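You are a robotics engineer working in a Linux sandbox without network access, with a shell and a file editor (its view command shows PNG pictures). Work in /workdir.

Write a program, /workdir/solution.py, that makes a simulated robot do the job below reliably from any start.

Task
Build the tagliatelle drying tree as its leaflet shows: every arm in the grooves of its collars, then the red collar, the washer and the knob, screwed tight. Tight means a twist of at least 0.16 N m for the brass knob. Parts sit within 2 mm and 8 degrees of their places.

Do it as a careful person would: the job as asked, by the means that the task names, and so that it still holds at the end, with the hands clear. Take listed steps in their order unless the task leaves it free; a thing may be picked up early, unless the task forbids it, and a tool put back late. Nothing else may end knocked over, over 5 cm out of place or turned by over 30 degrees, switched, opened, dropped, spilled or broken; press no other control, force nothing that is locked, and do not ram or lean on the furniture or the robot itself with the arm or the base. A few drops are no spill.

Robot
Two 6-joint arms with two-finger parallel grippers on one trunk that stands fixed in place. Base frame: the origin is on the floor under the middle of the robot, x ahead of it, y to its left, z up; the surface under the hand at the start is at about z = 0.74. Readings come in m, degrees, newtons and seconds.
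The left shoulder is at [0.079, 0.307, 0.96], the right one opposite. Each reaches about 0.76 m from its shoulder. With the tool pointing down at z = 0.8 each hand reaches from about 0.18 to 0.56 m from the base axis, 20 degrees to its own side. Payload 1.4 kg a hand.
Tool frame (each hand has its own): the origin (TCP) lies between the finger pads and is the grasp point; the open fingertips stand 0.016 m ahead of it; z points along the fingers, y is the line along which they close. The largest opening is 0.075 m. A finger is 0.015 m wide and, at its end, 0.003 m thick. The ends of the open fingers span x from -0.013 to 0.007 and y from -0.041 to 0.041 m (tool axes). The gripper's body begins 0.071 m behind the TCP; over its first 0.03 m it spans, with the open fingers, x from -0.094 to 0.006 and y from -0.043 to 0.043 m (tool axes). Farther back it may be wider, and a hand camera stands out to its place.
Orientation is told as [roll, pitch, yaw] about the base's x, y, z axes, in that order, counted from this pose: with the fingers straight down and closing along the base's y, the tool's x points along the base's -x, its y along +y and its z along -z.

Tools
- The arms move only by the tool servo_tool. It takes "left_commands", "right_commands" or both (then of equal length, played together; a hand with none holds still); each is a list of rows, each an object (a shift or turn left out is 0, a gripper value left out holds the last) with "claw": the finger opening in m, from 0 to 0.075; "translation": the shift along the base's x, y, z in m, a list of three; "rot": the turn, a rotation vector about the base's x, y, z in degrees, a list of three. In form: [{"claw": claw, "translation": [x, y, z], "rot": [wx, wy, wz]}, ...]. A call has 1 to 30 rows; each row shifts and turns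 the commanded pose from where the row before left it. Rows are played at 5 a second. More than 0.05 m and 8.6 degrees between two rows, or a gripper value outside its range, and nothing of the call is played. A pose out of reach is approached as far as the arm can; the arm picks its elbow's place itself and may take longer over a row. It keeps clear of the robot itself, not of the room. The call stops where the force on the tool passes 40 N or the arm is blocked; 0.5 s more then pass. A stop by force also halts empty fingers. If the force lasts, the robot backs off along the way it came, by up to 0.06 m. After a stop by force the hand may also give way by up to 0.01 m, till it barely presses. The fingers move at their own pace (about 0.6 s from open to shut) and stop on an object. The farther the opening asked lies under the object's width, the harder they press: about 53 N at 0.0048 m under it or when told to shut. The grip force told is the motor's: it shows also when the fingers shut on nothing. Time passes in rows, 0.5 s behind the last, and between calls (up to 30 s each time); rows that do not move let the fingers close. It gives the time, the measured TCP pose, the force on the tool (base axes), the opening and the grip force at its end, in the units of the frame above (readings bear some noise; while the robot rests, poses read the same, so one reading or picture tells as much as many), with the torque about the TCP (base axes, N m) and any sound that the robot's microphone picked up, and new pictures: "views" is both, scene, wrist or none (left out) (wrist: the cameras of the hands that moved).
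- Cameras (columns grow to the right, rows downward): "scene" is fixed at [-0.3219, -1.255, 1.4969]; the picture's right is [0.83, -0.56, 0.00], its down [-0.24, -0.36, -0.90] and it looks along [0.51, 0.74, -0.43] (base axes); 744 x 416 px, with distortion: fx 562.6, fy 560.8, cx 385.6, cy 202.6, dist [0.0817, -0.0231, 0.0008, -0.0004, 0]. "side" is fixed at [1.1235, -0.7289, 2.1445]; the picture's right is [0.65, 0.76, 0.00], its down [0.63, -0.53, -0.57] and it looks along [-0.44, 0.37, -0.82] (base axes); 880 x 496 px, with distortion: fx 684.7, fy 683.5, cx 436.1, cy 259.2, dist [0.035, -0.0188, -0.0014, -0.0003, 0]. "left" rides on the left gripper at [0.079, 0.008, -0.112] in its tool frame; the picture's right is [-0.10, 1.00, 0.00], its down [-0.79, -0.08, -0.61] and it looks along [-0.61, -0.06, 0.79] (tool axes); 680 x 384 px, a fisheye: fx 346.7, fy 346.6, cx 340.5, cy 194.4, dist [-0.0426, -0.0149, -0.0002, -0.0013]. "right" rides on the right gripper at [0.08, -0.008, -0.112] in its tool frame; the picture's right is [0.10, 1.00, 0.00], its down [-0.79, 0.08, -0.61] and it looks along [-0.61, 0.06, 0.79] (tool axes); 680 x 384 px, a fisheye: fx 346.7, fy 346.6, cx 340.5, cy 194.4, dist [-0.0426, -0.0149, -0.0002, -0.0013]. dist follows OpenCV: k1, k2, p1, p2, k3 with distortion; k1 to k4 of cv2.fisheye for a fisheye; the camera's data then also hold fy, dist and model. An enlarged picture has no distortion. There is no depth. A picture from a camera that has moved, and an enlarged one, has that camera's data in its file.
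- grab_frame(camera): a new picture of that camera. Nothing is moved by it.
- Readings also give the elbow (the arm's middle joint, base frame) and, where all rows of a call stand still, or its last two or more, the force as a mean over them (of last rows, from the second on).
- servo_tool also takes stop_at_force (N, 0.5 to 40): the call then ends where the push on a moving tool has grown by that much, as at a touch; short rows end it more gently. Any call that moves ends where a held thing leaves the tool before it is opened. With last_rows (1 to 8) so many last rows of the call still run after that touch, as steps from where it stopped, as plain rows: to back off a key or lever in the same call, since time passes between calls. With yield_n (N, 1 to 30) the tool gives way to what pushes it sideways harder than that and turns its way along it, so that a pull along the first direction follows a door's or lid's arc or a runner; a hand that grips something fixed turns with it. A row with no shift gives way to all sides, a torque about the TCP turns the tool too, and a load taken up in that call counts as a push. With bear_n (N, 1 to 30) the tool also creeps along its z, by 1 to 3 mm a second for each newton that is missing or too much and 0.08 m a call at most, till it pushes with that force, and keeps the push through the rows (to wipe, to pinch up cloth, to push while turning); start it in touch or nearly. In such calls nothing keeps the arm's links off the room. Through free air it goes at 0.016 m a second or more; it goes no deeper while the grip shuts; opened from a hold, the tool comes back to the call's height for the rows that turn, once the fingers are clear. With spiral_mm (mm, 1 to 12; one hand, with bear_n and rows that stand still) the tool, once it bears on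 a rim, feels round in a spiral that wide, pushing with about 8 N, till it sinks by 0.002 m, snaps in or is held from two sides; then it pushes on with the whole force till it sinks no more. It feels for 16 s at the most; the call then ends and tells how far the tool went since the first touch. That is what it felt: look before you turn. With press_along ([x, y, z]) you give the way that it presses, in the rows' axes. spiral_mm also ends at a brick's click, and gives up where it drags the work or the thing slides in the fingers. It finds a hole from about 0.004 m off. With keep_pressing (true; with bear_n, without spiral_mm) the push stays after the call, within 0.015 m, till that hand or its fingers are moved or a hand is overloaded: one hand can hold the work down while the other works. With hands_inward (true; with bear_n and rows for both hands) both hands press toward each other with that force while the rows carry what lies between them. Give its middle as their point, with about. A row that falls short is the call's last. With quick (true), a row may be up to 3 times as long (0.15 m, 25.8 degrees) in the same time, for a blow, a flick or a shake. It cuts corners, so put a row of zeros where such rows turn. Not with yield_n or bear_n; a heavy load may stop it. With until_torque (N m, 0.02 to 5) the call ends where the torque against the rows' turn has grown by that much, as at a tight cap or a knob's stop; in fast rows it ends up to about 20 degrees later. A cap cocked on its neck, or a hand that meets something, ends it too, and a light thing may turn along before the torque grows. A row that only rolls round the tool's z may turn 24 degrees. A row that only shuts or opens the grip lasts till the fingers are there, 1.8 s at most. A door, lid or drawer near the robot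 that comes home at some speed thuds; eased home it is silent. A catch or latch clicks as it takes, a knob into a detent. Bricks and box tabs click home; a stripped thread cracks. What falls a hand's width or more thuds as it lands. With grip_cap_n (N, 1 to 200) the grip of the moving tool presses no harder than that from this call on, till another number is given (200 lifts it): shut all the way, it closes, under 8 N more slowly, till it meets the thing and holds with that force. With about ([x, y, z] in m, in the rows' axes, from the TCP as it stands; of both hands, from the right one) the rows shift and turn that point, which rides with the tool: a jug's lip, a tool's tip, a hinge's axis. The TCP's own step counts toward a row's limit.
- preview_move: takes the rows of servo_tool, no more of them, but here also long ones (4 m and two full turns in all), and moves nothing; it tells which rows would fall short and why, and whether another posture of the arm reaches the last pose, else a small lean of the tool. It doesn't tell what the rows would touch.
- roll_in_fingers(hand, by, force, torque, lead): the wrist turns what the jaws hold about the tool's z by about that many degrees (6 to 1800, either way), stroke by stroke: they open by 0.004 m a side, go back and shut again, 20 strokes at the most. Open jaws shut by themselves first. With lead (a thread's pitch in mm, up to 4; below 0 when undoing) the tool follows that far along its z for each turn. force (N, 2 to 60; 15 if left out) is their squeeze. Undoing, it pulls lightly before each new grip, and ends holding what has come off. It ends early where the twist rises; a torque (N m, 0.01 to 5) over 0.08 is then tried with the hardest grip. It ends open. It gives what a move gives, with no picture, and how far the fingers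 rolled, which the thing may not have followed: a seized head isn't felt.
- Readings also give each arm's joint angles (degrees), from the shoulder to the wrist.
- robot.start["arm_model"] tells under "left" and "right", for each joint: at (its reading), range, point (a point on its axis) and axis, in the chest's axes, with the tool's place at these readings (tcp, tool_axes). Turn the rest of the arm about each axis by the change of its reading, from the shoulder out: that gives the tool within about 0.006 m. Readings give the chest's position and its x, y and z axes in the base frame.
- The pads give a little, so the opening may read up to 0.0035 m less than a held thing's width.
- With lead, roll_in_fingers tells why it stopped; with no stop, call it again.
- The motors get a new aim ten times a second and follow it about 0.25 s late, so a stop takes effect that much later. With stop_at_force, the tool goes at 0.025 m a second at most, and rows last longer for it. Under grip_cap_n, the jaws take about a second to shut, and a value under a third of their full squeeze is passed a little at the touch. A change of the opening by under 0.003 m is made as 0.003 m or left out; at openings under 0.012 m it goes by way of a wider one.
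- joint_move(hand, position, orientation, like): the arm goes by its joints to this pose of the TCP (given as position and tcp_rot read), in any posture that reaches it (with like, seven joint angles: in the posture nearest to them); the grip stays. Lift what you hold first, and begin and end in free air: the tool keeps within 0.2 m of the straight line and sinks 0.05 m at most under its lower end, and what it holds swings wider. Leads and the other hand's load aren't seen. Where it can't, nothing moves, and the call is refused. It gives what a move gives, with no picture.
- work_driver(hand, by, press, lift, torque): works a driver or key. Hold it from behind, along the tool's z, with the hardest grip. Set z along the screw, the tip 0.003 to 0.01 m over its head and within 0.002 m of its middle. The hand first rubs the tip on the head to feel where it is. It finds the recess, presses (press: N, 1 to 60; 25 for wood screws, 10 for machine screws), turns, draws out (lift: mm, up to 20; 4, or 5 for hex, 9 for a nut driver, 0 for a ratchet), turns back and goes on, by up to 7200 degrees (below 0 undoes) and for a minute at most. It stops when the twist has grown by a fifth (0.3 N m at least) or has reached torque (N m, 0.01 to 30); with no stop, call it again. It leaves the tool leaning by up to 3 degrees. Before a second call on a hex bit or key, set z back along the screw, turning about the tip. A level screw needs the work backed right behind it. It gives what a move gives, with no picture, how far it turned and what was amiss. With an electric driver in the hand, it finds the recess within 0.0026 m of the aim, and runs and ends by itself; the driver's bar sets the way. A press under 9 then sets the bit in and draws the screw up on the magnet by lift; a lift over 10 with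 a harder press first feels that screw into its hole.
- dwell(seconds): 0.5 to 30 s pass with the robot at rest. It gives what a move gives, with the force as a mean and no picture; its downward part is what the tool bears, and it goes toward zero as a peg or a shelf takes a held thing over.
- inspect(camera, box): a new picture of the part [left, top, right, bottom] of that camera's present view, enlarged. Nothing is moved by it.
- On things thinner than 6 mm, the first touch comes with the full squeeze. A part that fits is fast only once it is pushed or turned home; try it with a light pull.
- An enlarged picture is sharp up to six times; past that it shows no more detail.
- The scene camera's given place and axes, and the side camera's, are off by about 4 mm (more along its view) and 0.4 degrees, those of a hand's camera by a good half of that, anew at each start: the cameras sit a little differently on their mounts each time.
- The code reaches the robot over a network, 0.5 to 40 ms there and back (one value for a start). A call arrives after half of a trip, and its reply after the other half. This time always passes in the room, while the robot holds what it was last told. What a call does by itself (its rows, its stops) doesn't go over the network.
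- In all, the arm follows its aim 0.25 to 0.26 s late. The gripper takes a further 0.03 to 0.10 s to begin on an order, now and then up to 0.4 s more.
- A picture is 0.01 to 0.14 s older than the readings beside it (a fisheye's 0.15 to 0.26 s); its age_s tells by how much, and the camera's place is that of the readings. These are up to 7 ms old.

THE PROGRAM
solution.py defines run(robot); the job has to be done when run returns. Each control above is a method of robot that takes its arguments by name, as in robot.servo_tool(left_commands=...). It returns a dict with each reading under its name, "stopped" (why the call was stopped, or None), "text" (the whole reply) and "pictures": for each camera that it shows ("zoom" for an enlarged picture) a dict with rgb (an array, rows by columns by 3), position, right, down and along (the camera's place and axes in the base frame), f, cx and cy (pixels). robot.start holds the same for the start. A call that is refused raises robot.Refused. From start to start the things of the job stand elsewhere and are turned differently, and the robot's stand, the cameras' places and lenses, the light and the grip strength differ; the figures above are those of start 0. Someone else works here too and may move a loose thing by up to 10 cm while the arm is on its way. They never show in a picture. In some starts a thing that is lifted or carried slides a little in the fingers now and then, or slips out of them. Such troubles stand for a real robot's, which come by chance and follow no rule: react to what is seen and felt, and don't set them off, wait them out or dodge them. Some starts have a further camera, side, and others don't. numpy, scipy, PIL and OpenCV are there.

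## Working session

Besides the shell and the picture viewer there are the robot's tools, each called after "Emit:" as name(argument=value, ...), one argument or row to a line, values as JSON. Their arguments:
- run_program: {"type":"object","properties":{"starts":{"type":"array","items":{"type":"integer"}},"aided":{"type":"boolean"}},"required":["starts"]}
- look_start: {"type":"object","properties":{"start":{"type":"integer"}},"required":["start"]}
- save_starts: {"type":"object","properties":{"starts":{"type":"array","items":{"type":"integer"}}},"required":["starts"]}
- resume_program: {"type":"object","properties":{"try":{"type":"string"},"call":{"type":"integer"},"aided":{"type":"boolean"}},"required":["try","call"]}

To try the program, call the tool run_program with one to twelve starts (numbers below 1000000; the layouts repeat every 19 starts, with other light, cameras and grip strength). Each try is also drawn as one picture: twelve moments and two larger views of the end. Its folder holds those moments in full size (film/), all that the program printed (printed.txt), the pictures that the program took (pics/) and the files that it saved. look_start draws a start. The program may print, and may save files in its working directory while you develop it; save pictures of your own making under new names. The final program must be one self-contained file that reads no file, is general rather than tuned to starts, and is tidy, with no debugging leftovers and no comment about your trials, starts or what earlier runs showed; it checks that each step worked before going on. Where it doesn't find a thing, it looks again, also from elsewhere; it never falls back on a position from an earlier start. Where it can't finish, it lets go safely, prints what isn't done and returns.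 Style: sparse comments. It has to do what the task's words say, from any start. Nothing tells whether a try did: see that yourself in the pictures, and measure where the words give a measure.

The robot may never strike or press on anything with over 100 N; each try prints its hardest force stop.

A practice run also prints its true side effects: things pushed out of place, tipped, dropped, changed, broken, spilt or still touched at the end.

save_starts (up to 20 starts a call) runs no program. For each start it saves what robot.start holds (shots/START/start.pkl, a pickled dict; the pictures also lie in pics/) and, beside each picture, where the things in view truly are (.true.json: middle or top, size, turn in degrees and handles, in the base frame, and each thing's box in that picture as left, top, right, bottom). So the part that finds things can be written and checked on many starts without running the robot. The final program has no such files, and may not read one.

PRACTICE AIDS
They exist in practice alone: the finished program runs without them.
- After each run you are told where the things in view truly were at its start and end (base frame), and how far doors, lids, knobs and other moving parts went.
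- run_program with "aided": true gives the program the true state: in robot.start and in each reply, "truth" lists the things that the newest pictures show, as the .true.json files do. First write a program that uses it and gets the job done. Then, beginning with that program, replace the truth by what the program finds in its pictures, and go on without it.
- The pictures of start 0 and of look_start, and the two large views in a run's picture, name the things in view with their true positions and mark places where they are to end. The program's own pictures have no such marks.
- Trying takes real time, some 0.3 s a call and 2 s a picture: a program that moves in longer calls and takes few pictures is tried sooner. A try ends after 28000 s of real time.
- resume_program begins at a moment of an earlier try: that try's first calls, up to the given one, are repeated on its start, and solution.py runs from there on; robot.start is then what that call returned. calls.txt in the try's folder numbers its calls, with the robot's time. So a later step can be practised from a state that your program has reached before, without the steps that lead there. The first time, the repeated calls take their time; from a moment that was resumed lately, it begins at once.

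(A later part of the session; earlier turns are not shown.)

Emit:
run_program(
  starts=[33,19,20,22,23,25],
  aided=true,
)

```text
start 33: the program ran to its end; ended at 1494 s after 763 calls; force stops 0; side effects: none; picture: runs/034_start33/film.png
truly, at the start (base frame, m): marble tree foot middle [0.515, 0.04, 0.876], turned -95.0 degrees; drying arm middle [0.49, 0.42, 0.761], turned 0.0 degrees; drying arm middle [0.49, 0.372, 0.761], turned 0.0 degrees; drying arm middle [0.49, 0.324, 0.761], turned 0.0 degrees; drying arm middle [0.49, 0.276, 0.761], turned 0.0 degrees; drying arm middle [0.49, 0.228, 0.761], turned 0.0 degrees; drying arm middle [0.49, 0.18, 0.761], turned 0.0 degrees; grooved collar middle [0.531, -0.386, 0.751], turned -46.0 degrees; grooved collar middle [0.62, -0.273, 0.751], turned 114.0 degrees; grooved collar middle [0.449, -0.152, 0.756], turned 149.0 degrees; grooved collar middle [0.465, -0.235, 0.756], turned -15.0 degrees; grooved collar middle [0.412, -0.31, 0.756], turned 77.0 degrees; red top collar middle [0.556, -0.164, 0.752], turned -130.0 degrees; wide washer middle [0.393, -0.235, 0.755], turned -90.0 degrees; brass knob middle [0.333, -0.231, 0.754], turned 97.0 degrees; drying arm tray middle [0.49, 0.3, 0.748], turned -90.0 degrees
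truly, at the end (base frame, m): marble tree foot middle [0.481, 0.014, 0.876], turned -97.0 degrees; drying arm middle [0.482, 0.014, 0.981], turned 53.0 degrees; drying arm middle [0.482, 0.014, 0.957], turned 21.0 degrees; drying arm middle [0.482, 0.014, 0.933], turned -9.0 degrees; drying arm middle [0.481, 0.014, 0.886], turned -67.0 degrees; drying arm middle [0.481, 0.013, 0.91], turned -39.0 degrees; drying arm middle [0.481, 0.014, 0.862], turned -97.0 degrees; grooved collar middle [0.482, 0.014, 0.969], turned 37.0 degrees; grooved collar middle [0.482, 0.014, 0.945], turned -174.0 degrees; grooved collar middle [0.481, 0.014, 0.874], turned 98.0 degrees; grooved collar middle [0.481, 0.013, 0.898], turned -53.0 degrees; grooved collar middle [0.481, 0.014, 0.921], turned 156.0 degrees; red top collar middle [0.481, 0.013, 0.99], turned -128.0 degrees; wide washer middle [0.481, 0.013, 0.998], turned -80.0 degrees; brass knob middle [0.481, 0.014, 1.01], turned 139.0 degrees; drying arm tray middle [0.49, 0.3, 0.748], turned -90.0 degrees
The tree is built and its knob is tight.

start 19: the program ran to its end; ended at 1743 s after 893 calls; force stops 1, the hardest at 40 N; side effects: none; picture: runs/034_start19/film.png
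truly, at the start (base frame, m): marble tree foot middle [0.503, -0.122, 0.876], turned 166.0 degrees; drying arm middle [0.433, 0.272, 0.761], turned 1.0 degrees; drying arm middle [0.434, 0.224, 0.761], turned 1.0 degrees; drying arm middle [0.436, 0.176, 0.761], turned 1.0 degrees; drying arm middle [0.437, 0.128, 0.761], turned 1.0 degrees; drying arm middle [0.438, 0.08, 0.761], turned 1.0 degrees; drying arm middle [0.439, 0.032, 0.761], turned 1.0 degrees; grooved collar middle [0.436, -0.557, 0.751], turned 37.0 degrees; grooved collar middle [0.613, -0.492, 0.751], turned -81.0 degrees; grooved collar middle [0.394, -0.301, 0.756], turned -133.0 degrees; grooved collar middle [0.414, -0.429, 0.756], turned -145.0 degrees; grooved collar middle [0.323, -0.329, 0.756], turned -106.0 degrees; red top collar middle [0.487, -0.317, 0.752], turned -70.0 degrees; wide washer middle [0.343, -0.385, 0.755], turned -90.0 degrees; brass knob middle [0.351, -0.465, 0.756], turned 100.0 degrees; collar tray middle [0.415, -0.385, 0.748], turned -90.0 degrees
truly, at the end (base frame, m): marble tree foot middle [0.458, -0.121, 0.876], turned 158.0 degrees; drying arm middle [0.458, -0.121, 0.981], turned -56.0 degrees; drying arm middle [0.457, -0.121, 0.957], turned -83.0 degrees; drying arm middle [0.457, -0.12, 0.933], turned -113.0 degrees; drying arm middle [0.458, -0.121, 0.862], turned -22.0 degrees; drying arm middle [0.458, -0.12, 0.91], turned 37.0 degrees; drying arm middle [0.458, -0.12, 0.886], turned 8.0 degrees; grooved collar middle [0.458, -0.12, 0.945], turned 82.0 degrees; grooved collar middle [0.457, -0.12, 0.969], turned -69.0 degrees; grooved collar middle [0.457, -0.121, 0.874], turned -6.0 degrees; grooved collar middle [0.458, -0.12, 0.921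], turned -128.0 degrees; grooved collar middle [0.458, -0.12, 0.898], turned -157.0 degrees; red top collar middle [0.457, -0.121, 0.99], turned -58.0 degrees; wide washer middle [0.457, -0.121, 0.998], turned -62.0 degrees; brass knob middle [0.458, -0.121, 1.01], turned -110.0 degrees; collar tray middle [0.419, -0.386, 0.748], turned -90.0 degrees
The tree is built and its knob is tight.

start 20: the program ran to its end; ended at 1499 s after 778 calls; force stops 0; side effects: none; picture: runs/034_start20/film.png
truly, at the start (base frame, m): marble tree foot middle [0.473, -0.089, 0.876], turned 173.0 degrees; drying arm middle [0.537, 0.307, 0.761], turned 1.0 degrees; drying arm middle [0.538, 0.259, 0.761], turned 1.0 degrees; drying arm middle [0.539, 0.211, 0.761], turned 1.0 degrees; drying arm middle [0.54, 0.164, 0.761], turned 1.0 degrees; drying arm middle [0.541, 0.116, 0.761], turned 1.0 degrees; drying arm middle [0.541, 0.068, 0.761], turned 1.0 degrees; grooved collar middle [0.596, -0.333, 0.756], turned 49.0 degrees; grooved collar middle [0.67, -0.453, 0.751], turned 15.0 degrees; grooved collar middle [0.44, -0.255, 0.756], turned 93.0 degrees; grooved collar middle [0.51, -0.329, 0.756], turned -15.0 degrees; grooved collar middle [0.494, -0.393, 0.756], turned 7.0 degrees; red top collar middle [0.535, -0.246, 0.752], turned 21.0 degrees; wide washer middle [0.438, -0.33, 0.755], turned -90.0 degrees; brass knob middle [0.487, -0.501, 0.751], turned -52.0 degrees; collar tray middle [0.51, -0.329, 0.748], turned -90.0 degrees
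truly, at the end (base frame, m): marble tree foot middle [0.473, -0.089, 0.876], turned 173.0 degrees; drying arm middle [0.474, -0.089, 0.981], turned -42.0 degrees; drying arm middle [0.474, -0.09, 0.957], turned -70.0 degrees; drying arm middle [0.474, -0.09, 0.933], turned -99.0 degrees; drying arm middle [0.474, -0.089, 0.91], turned -127.0 degrees; drying arm middle [0.474, -0.089, 0.886], turned 24.0 degrees; drying arm middle [0.474, -0.089, 0.862], turned -6.0 degrees; grooved collar middle [0.474, -0.089, 0.921], turned 67.0 degrees; grooved collar middle [0.474, -0.089, 0.969], turned 124.0 degrees; grooved collar middle [0.474, -0.089, 0.874], turned -171.0 degrees; grooved collar middle [0.474, -0.089, 0.898], turned 38.0 degrees; grooved collar middle [0.474, -0.089, 0.945], turned 96.0 degrees; red top collar middle [0.474, -0.089, 0.99], turned -43.0 degrees; wide washer middle [0.474, -0.089, 0.998], turned -70.0 degrees; brass knob middle [0.473, -0.089, 1.01], turned 97.0 degrees; collar tray middle [0.51, -0.329, 0.748], turned -90.0 degrees
The tree is built and its knob is tight.

start 22: the program ran to its end; ended at 1565 s after 780 calls; force stops 0; side effects: none; picture: runs/034_start22/film.png
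truly, at the start (base frame, m): marble tree foot middle [0.567, -0.12, 0.876], turned 91.0 degrees; drying arm middle [0.477, 0.259, 0.761], turned 0.0 degrees; drying arm middle [0.477, 0.211, 0.761], turned 0.0 degrees; drying arm middle [0.476, 0.163, 0.761], turned 0.0 degrees; drying arm middle [0.476, 0.115, 0.761], turned 0.0 degrees; drying arm middle [0.476, 0.067, 0.761], turned 0.0 degrees; drying arm middle [0.475, 0.019, 0.761], turned 0.0 degrees; grooved collar middle [0.613, -0.419, 0.751], turned 158.0 degrees; grooved collar middle [0.542, -0.54, 0.751], turned 100.0 degrees; grooved collar middle [0.394, -0.311, 0.756], turned -94.0 degrees; grooved collar middle [0.45, -0.371, 0.756], turned -20.0 degrees; grooved collar middle [0.443, -0.439, 0.756], turned -65.0 degrees; red top collar middle [0.528, -0.31, 0.752], turned -75.0 degrees; wide washer middle [0.378, -0.364, 0.755], turned -95.0 degrees; brass knob middle [0.372, -0.426, 0.756], turned -95.0 degrees; collar tray middle [0.45, -0.371, 0.748], turned -95.0 degrees
truly, at the end (base frame, m): marble tree foot middle [0.449, -0.125, 0.876], turned 97.0 degrees; drying arm middle [0.449, -0.126, 0.981], turned -113.0 degrees; drying arm middle [0.449, -0.125, 0.957], turned 35.0 degrees; drying arm middle [0.448, -0.125, 0.933], turned 5.0 degrees; drying arm middle [0.449, -0.126, 0.862], turned -83.0 degrees; drying arm middle [0.449, -0.125, 0.909], turned -23.0 degrees; drying arm middle [0.449, -0.126, 0.886], turned -54.0 degrees; grooved collar middle [0.449, -0.125, 0.945], turned -160.0 degrees; grooved collar middle [0.449, -0.125, 0.969], turned -129.0 degrees; grooved collar middle [0.449, -0.125, 0.874], turned -68.0 degrees; grooved collar middle [0.449, -0.125, 0.898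], turned -39.0 degrees; grooved collar middle [0.449, -0.125, 0.921], turned -9.0 degrees; red top collar middle [0.449, -0.126, 0.99], turned -114.0 degrees; wide washer middle [0.448, -0.126, 0.998], turned -67.0 degrees; brass knob middle [0.449, -0.125, 1.01], turned 37.0 degrees; collar tray middle [0.45, -0.371, 0.748], turned -95.0 degrees
The tree is built and its knob is tight.

start 23: the program ran to its end; ended at 1492 s after 755 calls; force stops 0; side effects: none; picture: runs/034_start23/film.png
truly, at the start (base frame, m): marble tree foot middle [0.512, -0.004, 0.876], turned -178.0 degrees; drying arm middle [0.552, 0.421, 0.761], turned 1.0 degrees; drying arm middle [0.554, 0.373, 0.761], turned 1.0 degrees; drying arm middle [0.555, 0.325, 0.761], turned 1.0 degrees; drying arm middle [0.556, 0.278, 0.761], turned 1.0 degrees; drying arm middle [0.557, 0.23, 0.761], turned 1.0 degrees; drying arm middle [0.558, 0.182, 0.761], turned 1.0 degrees; grooved collar middle [0.692, -0.23, 0.751], turned 116.0 degrees; grooved collar middle [0.69, -0.358, 0.751], turned -165.0 degrees; grooved collar middle [0.572, -0.209, 0.756], turned 179.0 degrees; grooved collar middle [0.501, -0.265, 0.756], turned -10.0 degrees; grooved collar middle [0.507, -0.333, 0.756], turned -55.0 degrees; red top collar middle [0.416, -0.211, 0.752], turned 129.0 degrees; wide washer middle [0.429, -0.272, 0.755], turned -85.0 degrees; brass knob middle [0.407, -0.326, 0.756], turned 93.0 degrees; collar tray middle [0.501, -0.265, 0.748], turned -85.0 degrees
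truly, at the end (base frame, m): marble tree foot middle [0.498, -0.012, 0.876], turned -177.0 degrees; drying arm middle [0.498, -0.013, 0.981], turned -31.0 degrees; drying arm middle [0.499, -0.012, 0.958], turned -59.0 degrees; drying arm middle [0.498, -0.012, 0.934], turned -88.0 degrees; drying arm middle [0.499, -0.012, 0.91], turned -117.0 degrees; drying arm middle [0.499, -0.012, 0.886], turned 31.0 degrees; drying arm middle [0.499, -0.012, 0.862], turned 2.0 degrees; grooved collar middle [0.499, -0.012, 0.898], turned -132.0 degrees; grooved collar middle [0.498, -0.013, 0.969], turned -44.0 degrees; grooved collar middle [0.499, -0.012, 0.874], turned -163.0 degrees; grooved collar middle [0.498, -0.011, 0.946], turned -73.0 degrees; grooved collar middle [0.498, -0.012, 0.922], turned -103.0 degrees; red top collar middle [0.498, -0.012, 0.99], turned 148.0 degrees; wide washer middle [0.499, -0.012, 0.998], turned -64.0 degrees; brass knob middle [0.498, -0.012, 1.01], turned -131.0 degrees; collar tray middle [0.501, -0.265, 0.748], turned -85.0 degrees
The tree is built and its knob is tight.

start 25: the program ran to its end; ended at 1561 s after 811 calls; force stops 0; side effects: none; picture: runs/034_start25/film.png
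truly, at the start (base frame, m): marble tree foot middle [0.607, 0.057, 0.876], turned -101.0 degrees; drying arm middle [0.546, 0.461, 0.761], turned 3.0 degrees; drying arm middle [0.549, 0.413, 0.761], turned 3.0 degrees; drying arm middle [0.551, 0.366, 0.761], turned 3.0 degrees; drying arm middle [0.554, 0.318, 0.761], turned 3.0 degrees; drying arm middle [0.556, 0.27, 0.761], turned 3.0 degrees; drying arm middle [0.559, 0.222, 0.761], turned 3.0 degrees; grooved collar middle [0.683, -0.176, 0.751], turned 85.0 degrees; grooved collar middle [0.71, -0.264, 0.751], turned 12.0 degrees; grooved collar middle [0.452, -0.132, 0.756], turned 113.0 degrees; grooved collar middle [0.51, -0.202, 0.756], turned -14.0 degrees; grooved collar middle [0.511, -0.27, 0.756], turned -59.0 degrees; red top collar middle [0.581, -0.172, 0.752], turned 137.0 degrees; wide washer middle [0.438, -0.203, 0.755], turned -89.0 degrees; brass knob middle [0.439, -0.265, 0.756], turned -89.0 degrees; collar tray middle [0.51, -0.202, 0.748], turned -89.0 degrees
truly, at the end (base frame, m): marble tree foot middle [0.472, 0.016, 0.876], turned -94.0 degrees; drying arm middle [0.473, 0.015, 0.981], turned -124.0 degrees; drying arm middle [0.473, 0.016, 0.957], turned 24.0 degrees; drying arm middle [0.473, 0.016, 0.933], turned -7.0 degrees; drying arm middle [0.473, 0.015, 0.886], turned -65.0 degrees; drying arm middle [0.473, 0.016, 0.91], turned -36.0 degrees; drying arm middle [0.473, 0.015, 0.862], turned -94.0 degrees; grooved collar middle [0.473, 0.015, 0.969], turned 40.0 degrees; grooved collar middle [0.473, 0.016, 0.945], turned 8.0 degrees; grooved collar middle [0.473, 0.016, 0.874], turned 101.0 degrees; grooved collar middle [0.473, 0.016, 0.898], turned -49.0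 degrees; grooved collar middle [0.473, 0.016, 0.921], turned -21.0 degrees; red top collar middle [0.473, 0.015, 0.99], turned 54.0 degrees; wide washer middle [0.472, 0.015, 0.998], turned -82.0 degrees; brass knob middle [0.472, 0.016, 1.01], turned 30.0 degrees; drying arm tray middle [0.552, 0.342, 0.748], turned -87.0 degrees
The tree is built and its knob is tight.
```

```bash
cd /workdir; ls; ls src; wc -l src/*.py; cat w/mk.sh; ls runs | tail -12
```

```text
__pycache__
pics
runs
shots
solution.py
src
src_old1
src_old2
src_old3
src_old4
start0
w
00_head.py
10_shape.py
20_view.py
30_arm.py
40_find.py
45_spot.py
50_tree.py
60_job.py
62_pick.py
64_stack.py
66_knob.py
68_end.py
  133 src/00_head.py
  160 src/10_shape.py
  196 src/20_view.py
  298 src/30_arm.py
  114 src/40_find.py
   83 src/45_spot.py
   84 src/50_tree.py
  245 src/60_job.py
  173 src/62_pick.py
  227 src/64_stack.py
  142 src/66_knob.py
   78 src/68_end.py
 1933 total
#!/bin/bash
cd /workdir; : > solution.py
for f in src/[0-8]*.py w/dev.py "$@"; do cat $f >> solution.py; printf '\n\n' >> solution.py; done
python3 -m py_compile solution.py
031_start38
032_start38
033_start13
033_start14
033_start15
033_start16
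034_start19
034_start20
034_start22
034_start23
034_start25
034_start33
```

```bash
cd /workdir; for d in runs/034_start*; do echo "== $d"; grep -n -i -E "setback|stop|missing|slip" $d/log.txt | cut -c1-220 | head -20; done
```

```text
== runs/034_start19
6:25 48s   [stop stopped in row 1 (right hand): the force on the tool passed its limit at 40 N (the readings are from after the stop); the commanded pose is now the measured one ]
7:25 48s SETBACK the right hand fell short: stopped in row 1 (right hand): the force on the tool passed its limit at 40 N (the readings are from after the stop); the commanded pose is now the measured one
426:579 1205s SETBACK the knob is not where it was
== runs/034_start20
== runs/034_start22
== runs/034_start23
== runs/034_start25
== runs/034_start33
351:481 997s SETBACK the right hand cannot reach [0.48 0.01 1.01]
```

```bash
cd /workdir; cat src/00_head.py src/10_shape.py src/20_view.py
```

```text
"""Builds the tagliatelle drying tree.

Each arm is calibrated against the tree's foot with its own camera. Parts are
located by fitting their shapes to picture edges, on the table, in the fingers
and on the rod. Lengths are in metres, angles in radians.
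"""
from contextlib import suppress
from functools import lru_cache
from itertools import groupby, product

import cv2
import numpy as np
from scipy.spatial.transform import Rotation

MM = 1e-3
DEG = np.pi / 180
UP = np.array([0.0, 0.0, 1.0])
TABLE = 0.74

FOOT_RADIUS = 85 * MM
FIRST_SEAT = 118 * MM
ROD_TIP = 273 * MM
COLLAR_RADIUS = 21 * MM
GROOVE_WIDTH = 25 * MM
GROOVE_DEPTH = 3 * MM
TWIST = 30 * DEG
PITCH = 1.25 * MM
# Aims for one try after another at the rod's tip, along the hand's heading.
ASIDES = np.array([-0.3, -0.3, -1.5, 0.8, -2.6]) * MM
# Finger sections in mm: z, x on the camera's side, x on the far side, inner and outer face.
FINGER = [(-55, 6.3, -72.7, 5.0, 25.4), (-11.2, 5.8, -28.3, 0.6, 7.6), (15, 6.0, -6.4, 0.0, 2.75)]


class Setback(Exception):
    """A step did not work."""


class Missing(Setback):
    """A whole search has come to nothing."""


# ---------------------------------------------------------------- poses

def turn(vector):
    return Rotation.from_rotvec(vector).as_matrix()


def turn_of(matrix):
    return Rotation.from_matrix(matrix).as_rotvec()


def pose(place=(0, 0, 0), axes=None):
    T = np.eye(4)
    T[:3, 3] = place
    if axes is not None:
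        T[:3, :3] = axes
    return T


def upright(place, yaw=0.0):
    return pose(place, turn(UP * yaw))


def inverse(T):
    return pose(-T[:3, 3] @ T[:3, :3], T[:3, :3].T)


def apply(T, points):
    return np.asarray(points) @ T[:3, :3].T + T[:3, 3]


def nudged(T, step):
    """T shifted by step[:3] and turned by step[3:] about its own origin."""
    return pose(T[:3, 3] + step[:3], turn(step[3:]) @ T[:3, :3])


def shifted(T, shift):
    return pose(T[:3, 3] + shift, T[:3, :3])


def gap(A, B):
    """The step that takes B to A."""
    return np.r_[A[:3, 3] - B[:3, 3], turn_of(A[:3, :3] @ B[:3, :3].T)]


def lever(arm):
    """How a pose step at one point shows at a point that lies `arm` from it."""
    L = np.eye(6)
    L[:3, 3:] = np.cross(arm, np.eye(3))
    return L


def tool_axes(heading, lean):
    """Fingers leaning from straight down toward the heading, closing level."""
    return turn(UP * heading) @ turn([0, -lean, 0]) @ np.diag([-1.0, 1.0, -1.0])


def flat(angle):
    return np.array([np.cos(angle), np.sin(angle), 0.0])


def bearing(vector):
    return np.arctan2(vector[1], vector[0])


def wrap(angle, period=np.pi):
    return (angle + period / 2) % period - period / 2


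def yaw_of(T):
    return bearing(T[:3, 0])


def tilt_of(T):
    return np.arccos(np.clip(T[2, 2], -1, 1))


def heading_of(tool):
    return bearing(np.cross(tool[:3, 1], UP))


def backed_off(tool, back=15 * MM, up=35 * MM):
    return shifted(tool, UP * up - flat(heading_of(tool)) * back)


def length(v):
    return np.linalg.norm(v, axis=-1)


def unit(v):
    return v / (length(v)[..., None] + 1e-12)


# ---------------------------------------------------------------- shapes

def circle(radius, start=0.0, end=2 * np.pi, count=48):
    a = np.linspace(start, end, count, endpoint=end - start < 6)
    return radius * np.c_[np.cos(a), np.sin(a)]


class Shape:
    """Convex pieces, and the edges of theirs that can show in a picture."""

    def __init__(self):
        self.pieces = []
        self.edges = np.zeros((0, 4, 3))
        self.sharp = np.zeros(0, bool)

    def loft(self, rings, marked=None):
        a = np.asarray(rings, float)
        b = np.roll(a, -1, 1)
        side = unit(np.cross(b[:-1] - a[1:], b[1:] - a[:-1]))
        for k, faces in enumerate(side):
            normals = np.vstack([faces, UP, -UP])
            self.pieces.append((normals, (normals @ a[k:k + 2].reshape(-1, 3).T).max(1)))
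        faces = np.concatenate([[0 * a[0] - UP], side, [0 * a[0] + UP]])
        self.add_edges(a, b, faces[:-1], faces[1:], np.repeat(np.arange(len(a)) == marked, a.shape[1]))
        self.add_edges(a[:-1], a[1:], np.roll(side, 1, 1), side)
        return self

    def add_edges(self, a, b, n1, n2, sharp=False):
        new = np.stack(np.broadcast_arrays(a, b, n1, n2), -2).reshape(-1, 4, 3)
        crease = (new[:, 2] * new[:, 3]).sum(1) < 0.45
        self.edges = np.vstack([self.edges, new])
        self.sharp = np.r_[self.sharp, crease | sharp]

    def prism(self, outline, low, high):
        return self.loft([np.c_[outline, np.full(len(outline), z)] for z in (low, high)])

    def turned(self, profile, count=48):
        return self.loft([np.c_[circle(r * MM, count=count), np.full(count, z * MM)] for r, z in profile])

    def hole(self, radius, z, facing=1):
        ring = np.c_[circle(radius, count=24), np.full(24, z)]
        self.add_edges(ring, np.roll(ring, -1, 0), UP * facing, UP * facing, sharp=True)
        return self

    def shoulders(self, low, high, yaw):
        half = np.arccos(GROOVE_WIDTH / 2 / COLLAR_RADIUS)
        for a in (yaw + np.pi / 2, yaw - np.pi / 2):
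            self.prism(circle(COLLAR_RADIUS, a - half, a + half, 15), low, high)
        return self

    def hides(self, points, eye, grow):
        hidden = np.zeros(len(points), bool)
        for normals, offsets in self.pieces:
            along = (eye - points) @ normals.T
            t = (offsets + grow - points @ normals.T) / np.where(along == 0, 1e-12, along)
            enter = np.where(along < 0, t, 0).max(1)
            leave = np.where(along >= 0, t, 1).min(1)
            hidden |= np.maximum(enter, 0) < np.minimum(leave, 1)
        return hidden

    def distance(self, points):
        return min((points @ normals.T - offsets).max(1).min() for normals, offsets in self.pieces)

    def cloud(self, spacing=4 * MM):
        points = np.vstack([np.linspace(a, b, int(length(b - a) / spacing) + 2) for a, b, _, _ in self.edges])
        return points[np.unique(np.rint(points / spacing), axis=0, return_index=True)[1]]

    def join(self, other, T):
        for normals, offsets in other.pieces:
            normals = normals @ T[:3, :3].T
            self.pieces.append((normals, offsets + normals @ T[:3, 3]))
        edges = other.edges @ T[:3, :3].T
        edges[:, :2] += T[:3, 3]
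        self.edges, self.sharp = np.vstack([self.edges, edges]), np.r_[self.sharp, other.sharp]
        return self

    def outline(self, eye, count, in_view):
        """Visible edge points: places, directions, and outward normals (zero on creases)."""
        a, b, n1, n2 = self.edges.transpose(1, 0, 2)
        front1, front2 = ((eye - a) * n1).sum(1) > 0, ((eye - a) * n2).sum(1) > 0
        rim = front1 != front2
        seen = length(np.cross(unit(a - eye), unit(b - eye))) * (rim | front1 & self.sharp)
        total = np.cumsum(seen)
        at = (np.arange(8 * count) + 0.5) / (8 * count) * total[-1]
        k = np.searchsorted(total, at)
        points = b[k] + (a[k] - b[k]) * ((total[k] - at) / (seen[k] + 1e-12))[:, None]
        keep = np.flatnonzero(in_view(points))
        keep = keep[::len(keep) // count + 1]
        keep = keep[~self.hides(points[keep], eye, -0.1 * MM)]
        return points[keep], unit(b - a)[k][keep], ((n1 + n2) * rim[:, None])[k][keep]


def collar_shape(height, grooved):
    top = height - GROOVE_DEPTH * grooved
    shape = Shape().prism(circle(COLLAR_RADIUS), GROOVE_DEPTH, top).shoulders(0, GROOVE_DEPTH, 0)
    shape.hole(5.7 * MM, top)
    return shape.shoulders(top, height, TWIST) if grooved else shape


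def slab(long, wide, corner, height):
    def outline(inset, z):
        arcs = [circle(corner - inset, k * np.pi / 2, (k + 1) * np.pi / 2, 6) + np.multiply(side, middle)
                for k, side in enumerate([(1, 1), (-1, 1), (-1, -1), (1, -1)])]
        return np.c_[np.vstack(arcs), np.full(24, z)] * MM

    middle = [long / 2 - corner, wide / 2 - corner]
    return Shape().loft([outline(0.45, 0), outline(0, 0.7), outline(0, height - 0.7), outline(0.45, height)], marked=2)


def foot_shape(grooved):
    shape = Shape().turned([(84, 2), (85, 3), (85, 22.4), (84, 25), (81.5, 26)], 72)
    shape.turned([(30, 26), (30, 32), (19.5, 37.5), (14, 70), (16, 97.7), (21, 106), (21, FIRST_SEAT / MM)], 32)
    shape.turned([(4, FIRST_SEAT / MM), (4, 271), (2.8, 273)], 24)
    return shape.shoulders(FIRST_SEAT, FIRST_SEAT + GROOVE_DEPTH, 0) if grooved else shape


@lru_cache(50)
def gripper_shape(opening):
    shape = Shape()
    for side in (1, -1):
        shape.loft([(np.array([[near, inner, z], [near, outer, z], [far, outer, z], [far, inner, z]]) * MM
                     + [0, opening / 2, 0])[::side] * [1, side, 1] for z, near, far, inner, outer in FINGER])
    shape.pieces.append((np.vstack([np.eye(3), -np.eye(3)]), np.array([9, 66, -54, 94, 66, 200]) * MM))
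    return shape


class Kind:
    """A kind of part. Its origin is the middle of its underside; grip is where the TCP holds it.

    Each tint gives ranges of log brightness, red over green and green over blue against the table's.
    """

    def __init__(self, name, shape, size, rise, grip, squeeze, *tints):
        self.name, self.shape, self.squeeze, self.tints = name, shape, squeeze, tints
        self.long, self.width, self.height = np.multiply(size, MM)
        self.rise, self.grip = rise * MM, np.array([-grip[0], 0, grip[1]]) * MM
        self.cloud = shape.cloud()


WHITE = [(0.1, 2), (0.08, 0.24), (-0.24, -0.05)]
ARM = Kind("arm", slab(260, 24, 5.9, 8).hole(4.6 * MM, 8 * MM), (260, 24, 8), 5, (60, 11.5), 60,
           [(0.05, 1.2), (0.28, 0.44), (0.1, 0.32)])
COLLAR = Kind("collar", collar_shape(22 * MM, True), (42, 42, 22), 19, (3, 21), 25,
              [(-1.2, 0.4), (0.46, 0.72), (0.1, 0.36)])
RED = Kind("red collar", collar_shape(15 * MM, False), (42, 42, 15), 15, (3, 20), 25,
           [(-1.5, 0.5), (0.78, 1.5), (-0.2, 0.12)])
WASHER = Kind("washer", Shape().turned([(12, 0), (12, 1.7)], 72).hole(4.35 * MM, 1.7 * MM), (24, 24, 1.7), 1.7, (6.5, 11), 40,
              [(-0.6, 2), *WHITE[1:]])
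KNOB = Kind("knob", Shape().turned([(10, 0), (10, 7)]).turned(
    [(14.3, 7), (16.2, 7.8), (17, 9.7), (17, 20.5), (16.5, 21.8), (15.2, 22.3)]), (34, 34, 22.3), 22.3, (3, 23), 25,
    [(-1, 2), (0.12, 0.5), (0.3, 1.3)], [(0.5, 2), (0.1, 0.3), (0.02, 0.3)])
TRAY = Kind("tray", slab(240, 220, 10, 17), (240, 220, 17), 0, (0, 0), 0, WHITE)
TRAY.cloud = np.vstack([TRAY.cloud, slab(233, 213, 7, 17).cloud()])
STEPS = [ARM, COLLAR] * 5 + [ARM, RED, WASHER, KNOB]
FOOT, PLAIN_FOOT = foot_shape(True), foot_shape(False)
ARM_HOLE = Shape().hole(4.6 * MM, 8 * MM)
ROD = Shape().turned([(3.9, -60), (3.9, -2), (2.8, 0)], 24)
HAND_CLOUD = np.vstack([gripper_shape(0).cloud(8 * MM), [0.095, 0, -0.112], [0.08, 0.02, -0.112], [0.08, -0.02, -0.112],
                        apply(pose([-0.042, 0, -0.2]), slab(104, 132, 10, 146).cloud(15 * MM))])
FOOT_CLOUD = FOOT.cloud(7 * MM)
# ---------------------------------------------------------------- seeing

FINEST = 0.1 * MM
CONTRAST = np.array([[1 / 3, 2, 0], [1 / 3, -2, 1.5], [1 / 3, 0, -1.5]])


class View:
    """An enlarged hand-camera picture with the camera's pose."""

    def __init__(self, rgb, focal, centre, camera):
        self.rgb, self.focal, self.centre, self.camera = rgb, focal, np.asarray(centre), camera
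        self.size = np.array(rgb.shape[1::-1])
        smooth = cv2.GaussianBlur(rgb.astype(np.float32), (0, 0), 0.7) + 12
        self.tones = np.dstack([smooth, cv2.GaussianBlur(smooth, (0, 0), 4)])
        self.blockers = []

    @property
    def eye(self):
        return self.camera[:3, 3]

    def move_to(self, tool, mount):
        self.camera, self.blockers = tool @ mount, [(self.blockers[0][0], tool)]

    def pixels(self, points):
        p = (points - self.eye) @ self.camera[:3, :3]
        return p[..., :2] / np.maximum(p[..., 2:], 1e-3) * self.focal + self.centre

    def inside(self, pixels, margin=3):
        return ((pixels > margin) & (pixels < self.size - margin)).all(-1)

    def sample(self, image, pixels):
        at = pixels.astype(np.float32)
        return cv2.remap(image, at[..., 0], at[..., 1], cv2.INTER_LINEAR, borderMode=cv2.BORDER_REPLICATE)

    def colours(self):
        """Log brightness about the picture's median, log red over green, log green over blue."""
        r, g, b = np.log(self.tones[..., :3] - 8).transpose(2, 0, 1)
        return g - np.median(g), r - g, g - b

    def clear(self, points, others=(), grow=0.7 * MM):
        free = self.inside(self.pixels(points))
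        for shape, T in [*self.blockers, *others]:
            back = inverse(T)
            free[free] = ~shape.hides(apply(back, points[free]), apply(back, self.eye), grow)
        return free

    def contour(self, shape, T, others=(), count=400):
        """Edge pixels of a shape at T, steps across the edges, and their motion in such steps per pose step."""
        in_view = lambda points: self.inside(self.pixels(apply(T, points)))
        points, tangents, outward = shape.outline(apply(inverse(T), self.eye), count, in_view)
        points = apply(T, points)
        keep = self.clear(points, others)
        points, tangents, outward = points[keep], tangents[keep] @ T[:3, :3].T, outward[keep] @ T[:3, :3].T
        at = self.pixels(points)
        normal = unit(self.pixels(points + 1e-5 * tangents) - at)[:, ::-1] * [-1, 1]
        slope = np.stack([((self.pixels(points + 1e-6 * e) - at) * normal).sum(1) for e in np.eye(3)], 1) / 1e-6
        step = np.where((slope * outward).sum(1) < 0, -1, 1) * np.maximum(length(slope) * FINEST, 1)
        slope = slope / step[:, None]
        return at, normal * step[:, None], np.c_[slope, np.cross(points - T[:3, 3], slope)]

    def edge_strength(self, at, normal, reach):
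        steps = np.arange(-reach - 1, reach + 2)[None, :, None] * normal[:, None]
        side = normal[:, None, ::-1] * [-1, 1]
        strip = np.mean([self.sample(self.tones, at[:, None] + steps + k * side) for k in (-3, -1.5, 0, 1.5, 3)], 0)
        change = (strip[:, 2:, :3] - strip[:, :-2, :3]) / strip[:, 1:-1, 3:]
        return length(change @ CONTRAST) * self.inside(at[:, None] + steps[:, 1:-1], 1)


class Fit:
    """A pose with its information matrix; support is the share of the contour found in the picture."""

    def __init__(self, T, info=None, support=0.0, count=0):
        self.T, self.info, self.support, self.count = T, info, support, count


def spread(shift, tilt, yaw, height=None):
    """Pose covariance from deviations in mm and degrees."""
    return np.diag(np.square([shift * MM, shift * MM, (shift if height is None else height) * MM,
                              tilt * DEG, tilt * DEG, yaw * DEG]))


def along(ray, shift):
    """Pose covariance of a shift along a ray."""
    return np.pad(np.outer(ray, ray), (0, 3)) * shift ** 2


def edge_peaks(strength, keep=4):
    left, mid, right = strength[:, :-2], strength[:, 1:-1], strength[:, 2:]
    peak = np.where((mid > left) & (mid >= right), mid, 0)
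    fine = np.clip(0.5 * (right - left) / np.maximum(2 * mid - left - right, 1e-6), -0.5, 0.5)
    k = np.argsort(-peak, 1)[:, :keep]
    peak = np.take_along_axis(peak, k, 1)
    weight = peak ** 2 / (peak ** 2 + 0.07 ** 2) * np.sqrt(peak / (peak[:, :1] + 1e-6))
    return k + np.take_along_axis(fine, k, 1) - (mid.shape[1] - 1) / 2, weight


def search(view, shape, T, cov, others):
    """The pose within the spread cov whose contour lies best on edges."""
    at, normal, J = view.contour(shape, T, others, 250)
    if len(at) < 15:
        return T
    root = np.linalg.cholesky(cov)
    J = J @ root
    wide = np.percentile(length(J), 80)
    reach = int(np.clip(3 * wide, 6, 110))
    strength = view.edge_strength(at, normal, reach)
    strength = (strength ** 2 / (strength ** 2 + 0.15 ** 2)).astype(np.float32)
    rng = np.random.default_rng(0)
    tries = rng.normal(size=(4000, 6)) * 1.2
    stiff = J.T @ J / len(J)
    for blur in np.geomspace(np.clip(wide / 6, 1.5, 8), 1.2, 5):
        field = cv2.dilate(strength, np.ones((1, 2 * int(blur) + 1), np.uint8))
        field = cv2.GaussianBlur(field, (int(blur) * 4 + 1, 1), blur * 0.7)
        k = np.clip(np.rint(tries @ J.T).astype(int) + reach, 0, 2 * reach)
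        score = field[np.arange(len(J)), k].mean(1) - 0.004 * (tries ** 2).sum(1)
        best = tries[np.argsort(-score)[:40]]
        jitter = np.linalg.cholesky(np.linalg.inv(stiff / (0.6 * blur) ** 2 + 6 * np.eye(6)))
        tries = np.vstack([best, np.repeat(best, 30, 0) + rng.normal(size=(1200, 6)) @ jitter.T])
    return nudged(T, root @ best[0])


def fit(view, shape, guess, cov, others=(), start=None):
    """Locates a shape near a guessed pose."""
    T = search(view, shape, guess, cov, others) if start is None else start
    prior = np.linalg.inv(cov)
    for reach, widths in ((10, (4, 3, 2)), (6, (2, 1.5, 1.2)), (5, (1.2, 1, 1))):
        at, normal, J = view.contour(shape, T, others)
        if len(at) < 20:
            return Fit(guess, np.zeros((6, 6)))
        offsets, weights = edge_peaks(view.edge_strength(at, normal, reach))
        step, away = np.zeros(6), gap(T, guess)
        for width in np.repeat(widths, 2):
            miss = offsets - (J @ step)[:, None]
            like = weights * np.exp(-0.5 * (miss / width) ** 2)
            share = like / (like.sum(1, keepdims=True) + 0.25) * 0.3 / width ** 2
            info = (J * share.sum(1)[:, None]).T @ J
            step += np.linalg.solve(info + prior, J.T @ (share * miss).sum(1) - prior @ (away + step))
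        T = nudged(T, step)
    return Fit(T, info, (weights * np.exp(-0.5 * (miss / 1.5) ** 2)).max(1).mean(), len(at))


def fit_widely(view, shape, guess, cov, others=(), good=0.7, tries=10):
    """Like fit, from several beginnings until one is good."""
    best = fit(view, shape, guess, cov, others)
    draws = np.random.default_rng(1).multivariate_normal(np.zeros(6), cov, tries)
    for step in draws:
        if best.support > good:
            break
        T = fit(view, shape, nudged(guess, step), cov / 2, others).T
        other = fit(view, shape, guess, cov, others, search(view, shape, T, cov / 9, others))
        best = max(best, other, key=lambda f: f.support)
    return best


def fit_any_yaw(view, shape, guess, cov, others=(), step=2.5 * DEG):
    """Like fit, for a part whose turn about its axis is unknown."""
    T = fit(view, shape, guess, cov, others).T
    turns = [T @ upright([0, 0, 0], a) for a in np.arange(0, np.pi, step)]
    scores = []
    for S in turns:
        at, normal, _ = view.contour(shape, S, others, 500)
        strength = view.edge_strength(at, normal, 3).max(1) if len(at) else np.zeros(1)
        scores.append((strength ** 2 / (strength ** 2 + 0.1 ** 2)).mean())
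    scores = np.array(scores)
    peaks = np.flatnonzero((scores >= np.roll(scores, 1)) & (scores >= np.roll(scores, -1)))
    fits = [fit(view, shape, pose(guess[:3, 3], guess[:3, :3] @ T[:3, :3].T @ turns[k][:3, :3]), cov, others, turns[k])
            for k in peaks[np.argsort(-scores[peaks])[:3]]]
    return max(fits, key=lambda f: f.support)




def notch_turn(view, T, others):
    """The turn about its axis that puts a collar's notches where its lower rim differs from its side in colour."""
    angles = np.arange(0, 360, 1.5) * DEG
    outward = np.c_[np.cos(angles), np.sin(angles), 0 * angles]
    rim, side = (apply(T, outward * COLLAR_RADIUS + UP * z * MM) for z in (1.5, 5))
    facing = (outward @ T[:3, :3].T * unit(view.eye - rim))[:, :2].sum(1)
    weight = np.clip(facing - 0.15, 0, 0.4) * view.clear(rim, others, 0) * view.clear(side, others, 0)
    tones = np.log(view.sample(view.tones, view.pixels(np.array([rim, side])))[..., :3])
    contrast = length((tones[0] - tones[1]) @ CONTRAST)
    notched = np.abs(np.sin(angles - angles[:120, None])) < GROOVE_WIDTH / 2 / COLLAR_RADIUS
    return angles[np.argmax(notched @ (weight * (contrast ** 2 / (contrast ** 2 + 0.3 ** 2) - 0.5)))]


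def fit_part(view, kind, guess, cov, others=()):
    """Locates a part near a guessed pose, however it is turned about its axis."""
    seen = fit_widely(view, kind.shape, guess, cov, others, good=0.65, tries=4)
    if kind is RED:
        seen.T = seen.T @ upright([0, 0, 0], notch_turn(view, seen.T, others))
        seen = fit(view, kind.shape, seen.T, spread(0.5, 0.5, 0.3), others, seen.T)
    elif kind in (ARM, COLLAR):
        start = guess if kind is ARM else seen.T
        turned = fit_any_yaw(view, kind.shape, start, cov, others, (0.7 if kind is ARM else 2.5) * DEG)
        seen = turned if turned.support > seen.support + 0.015 else seen
    return seen
```

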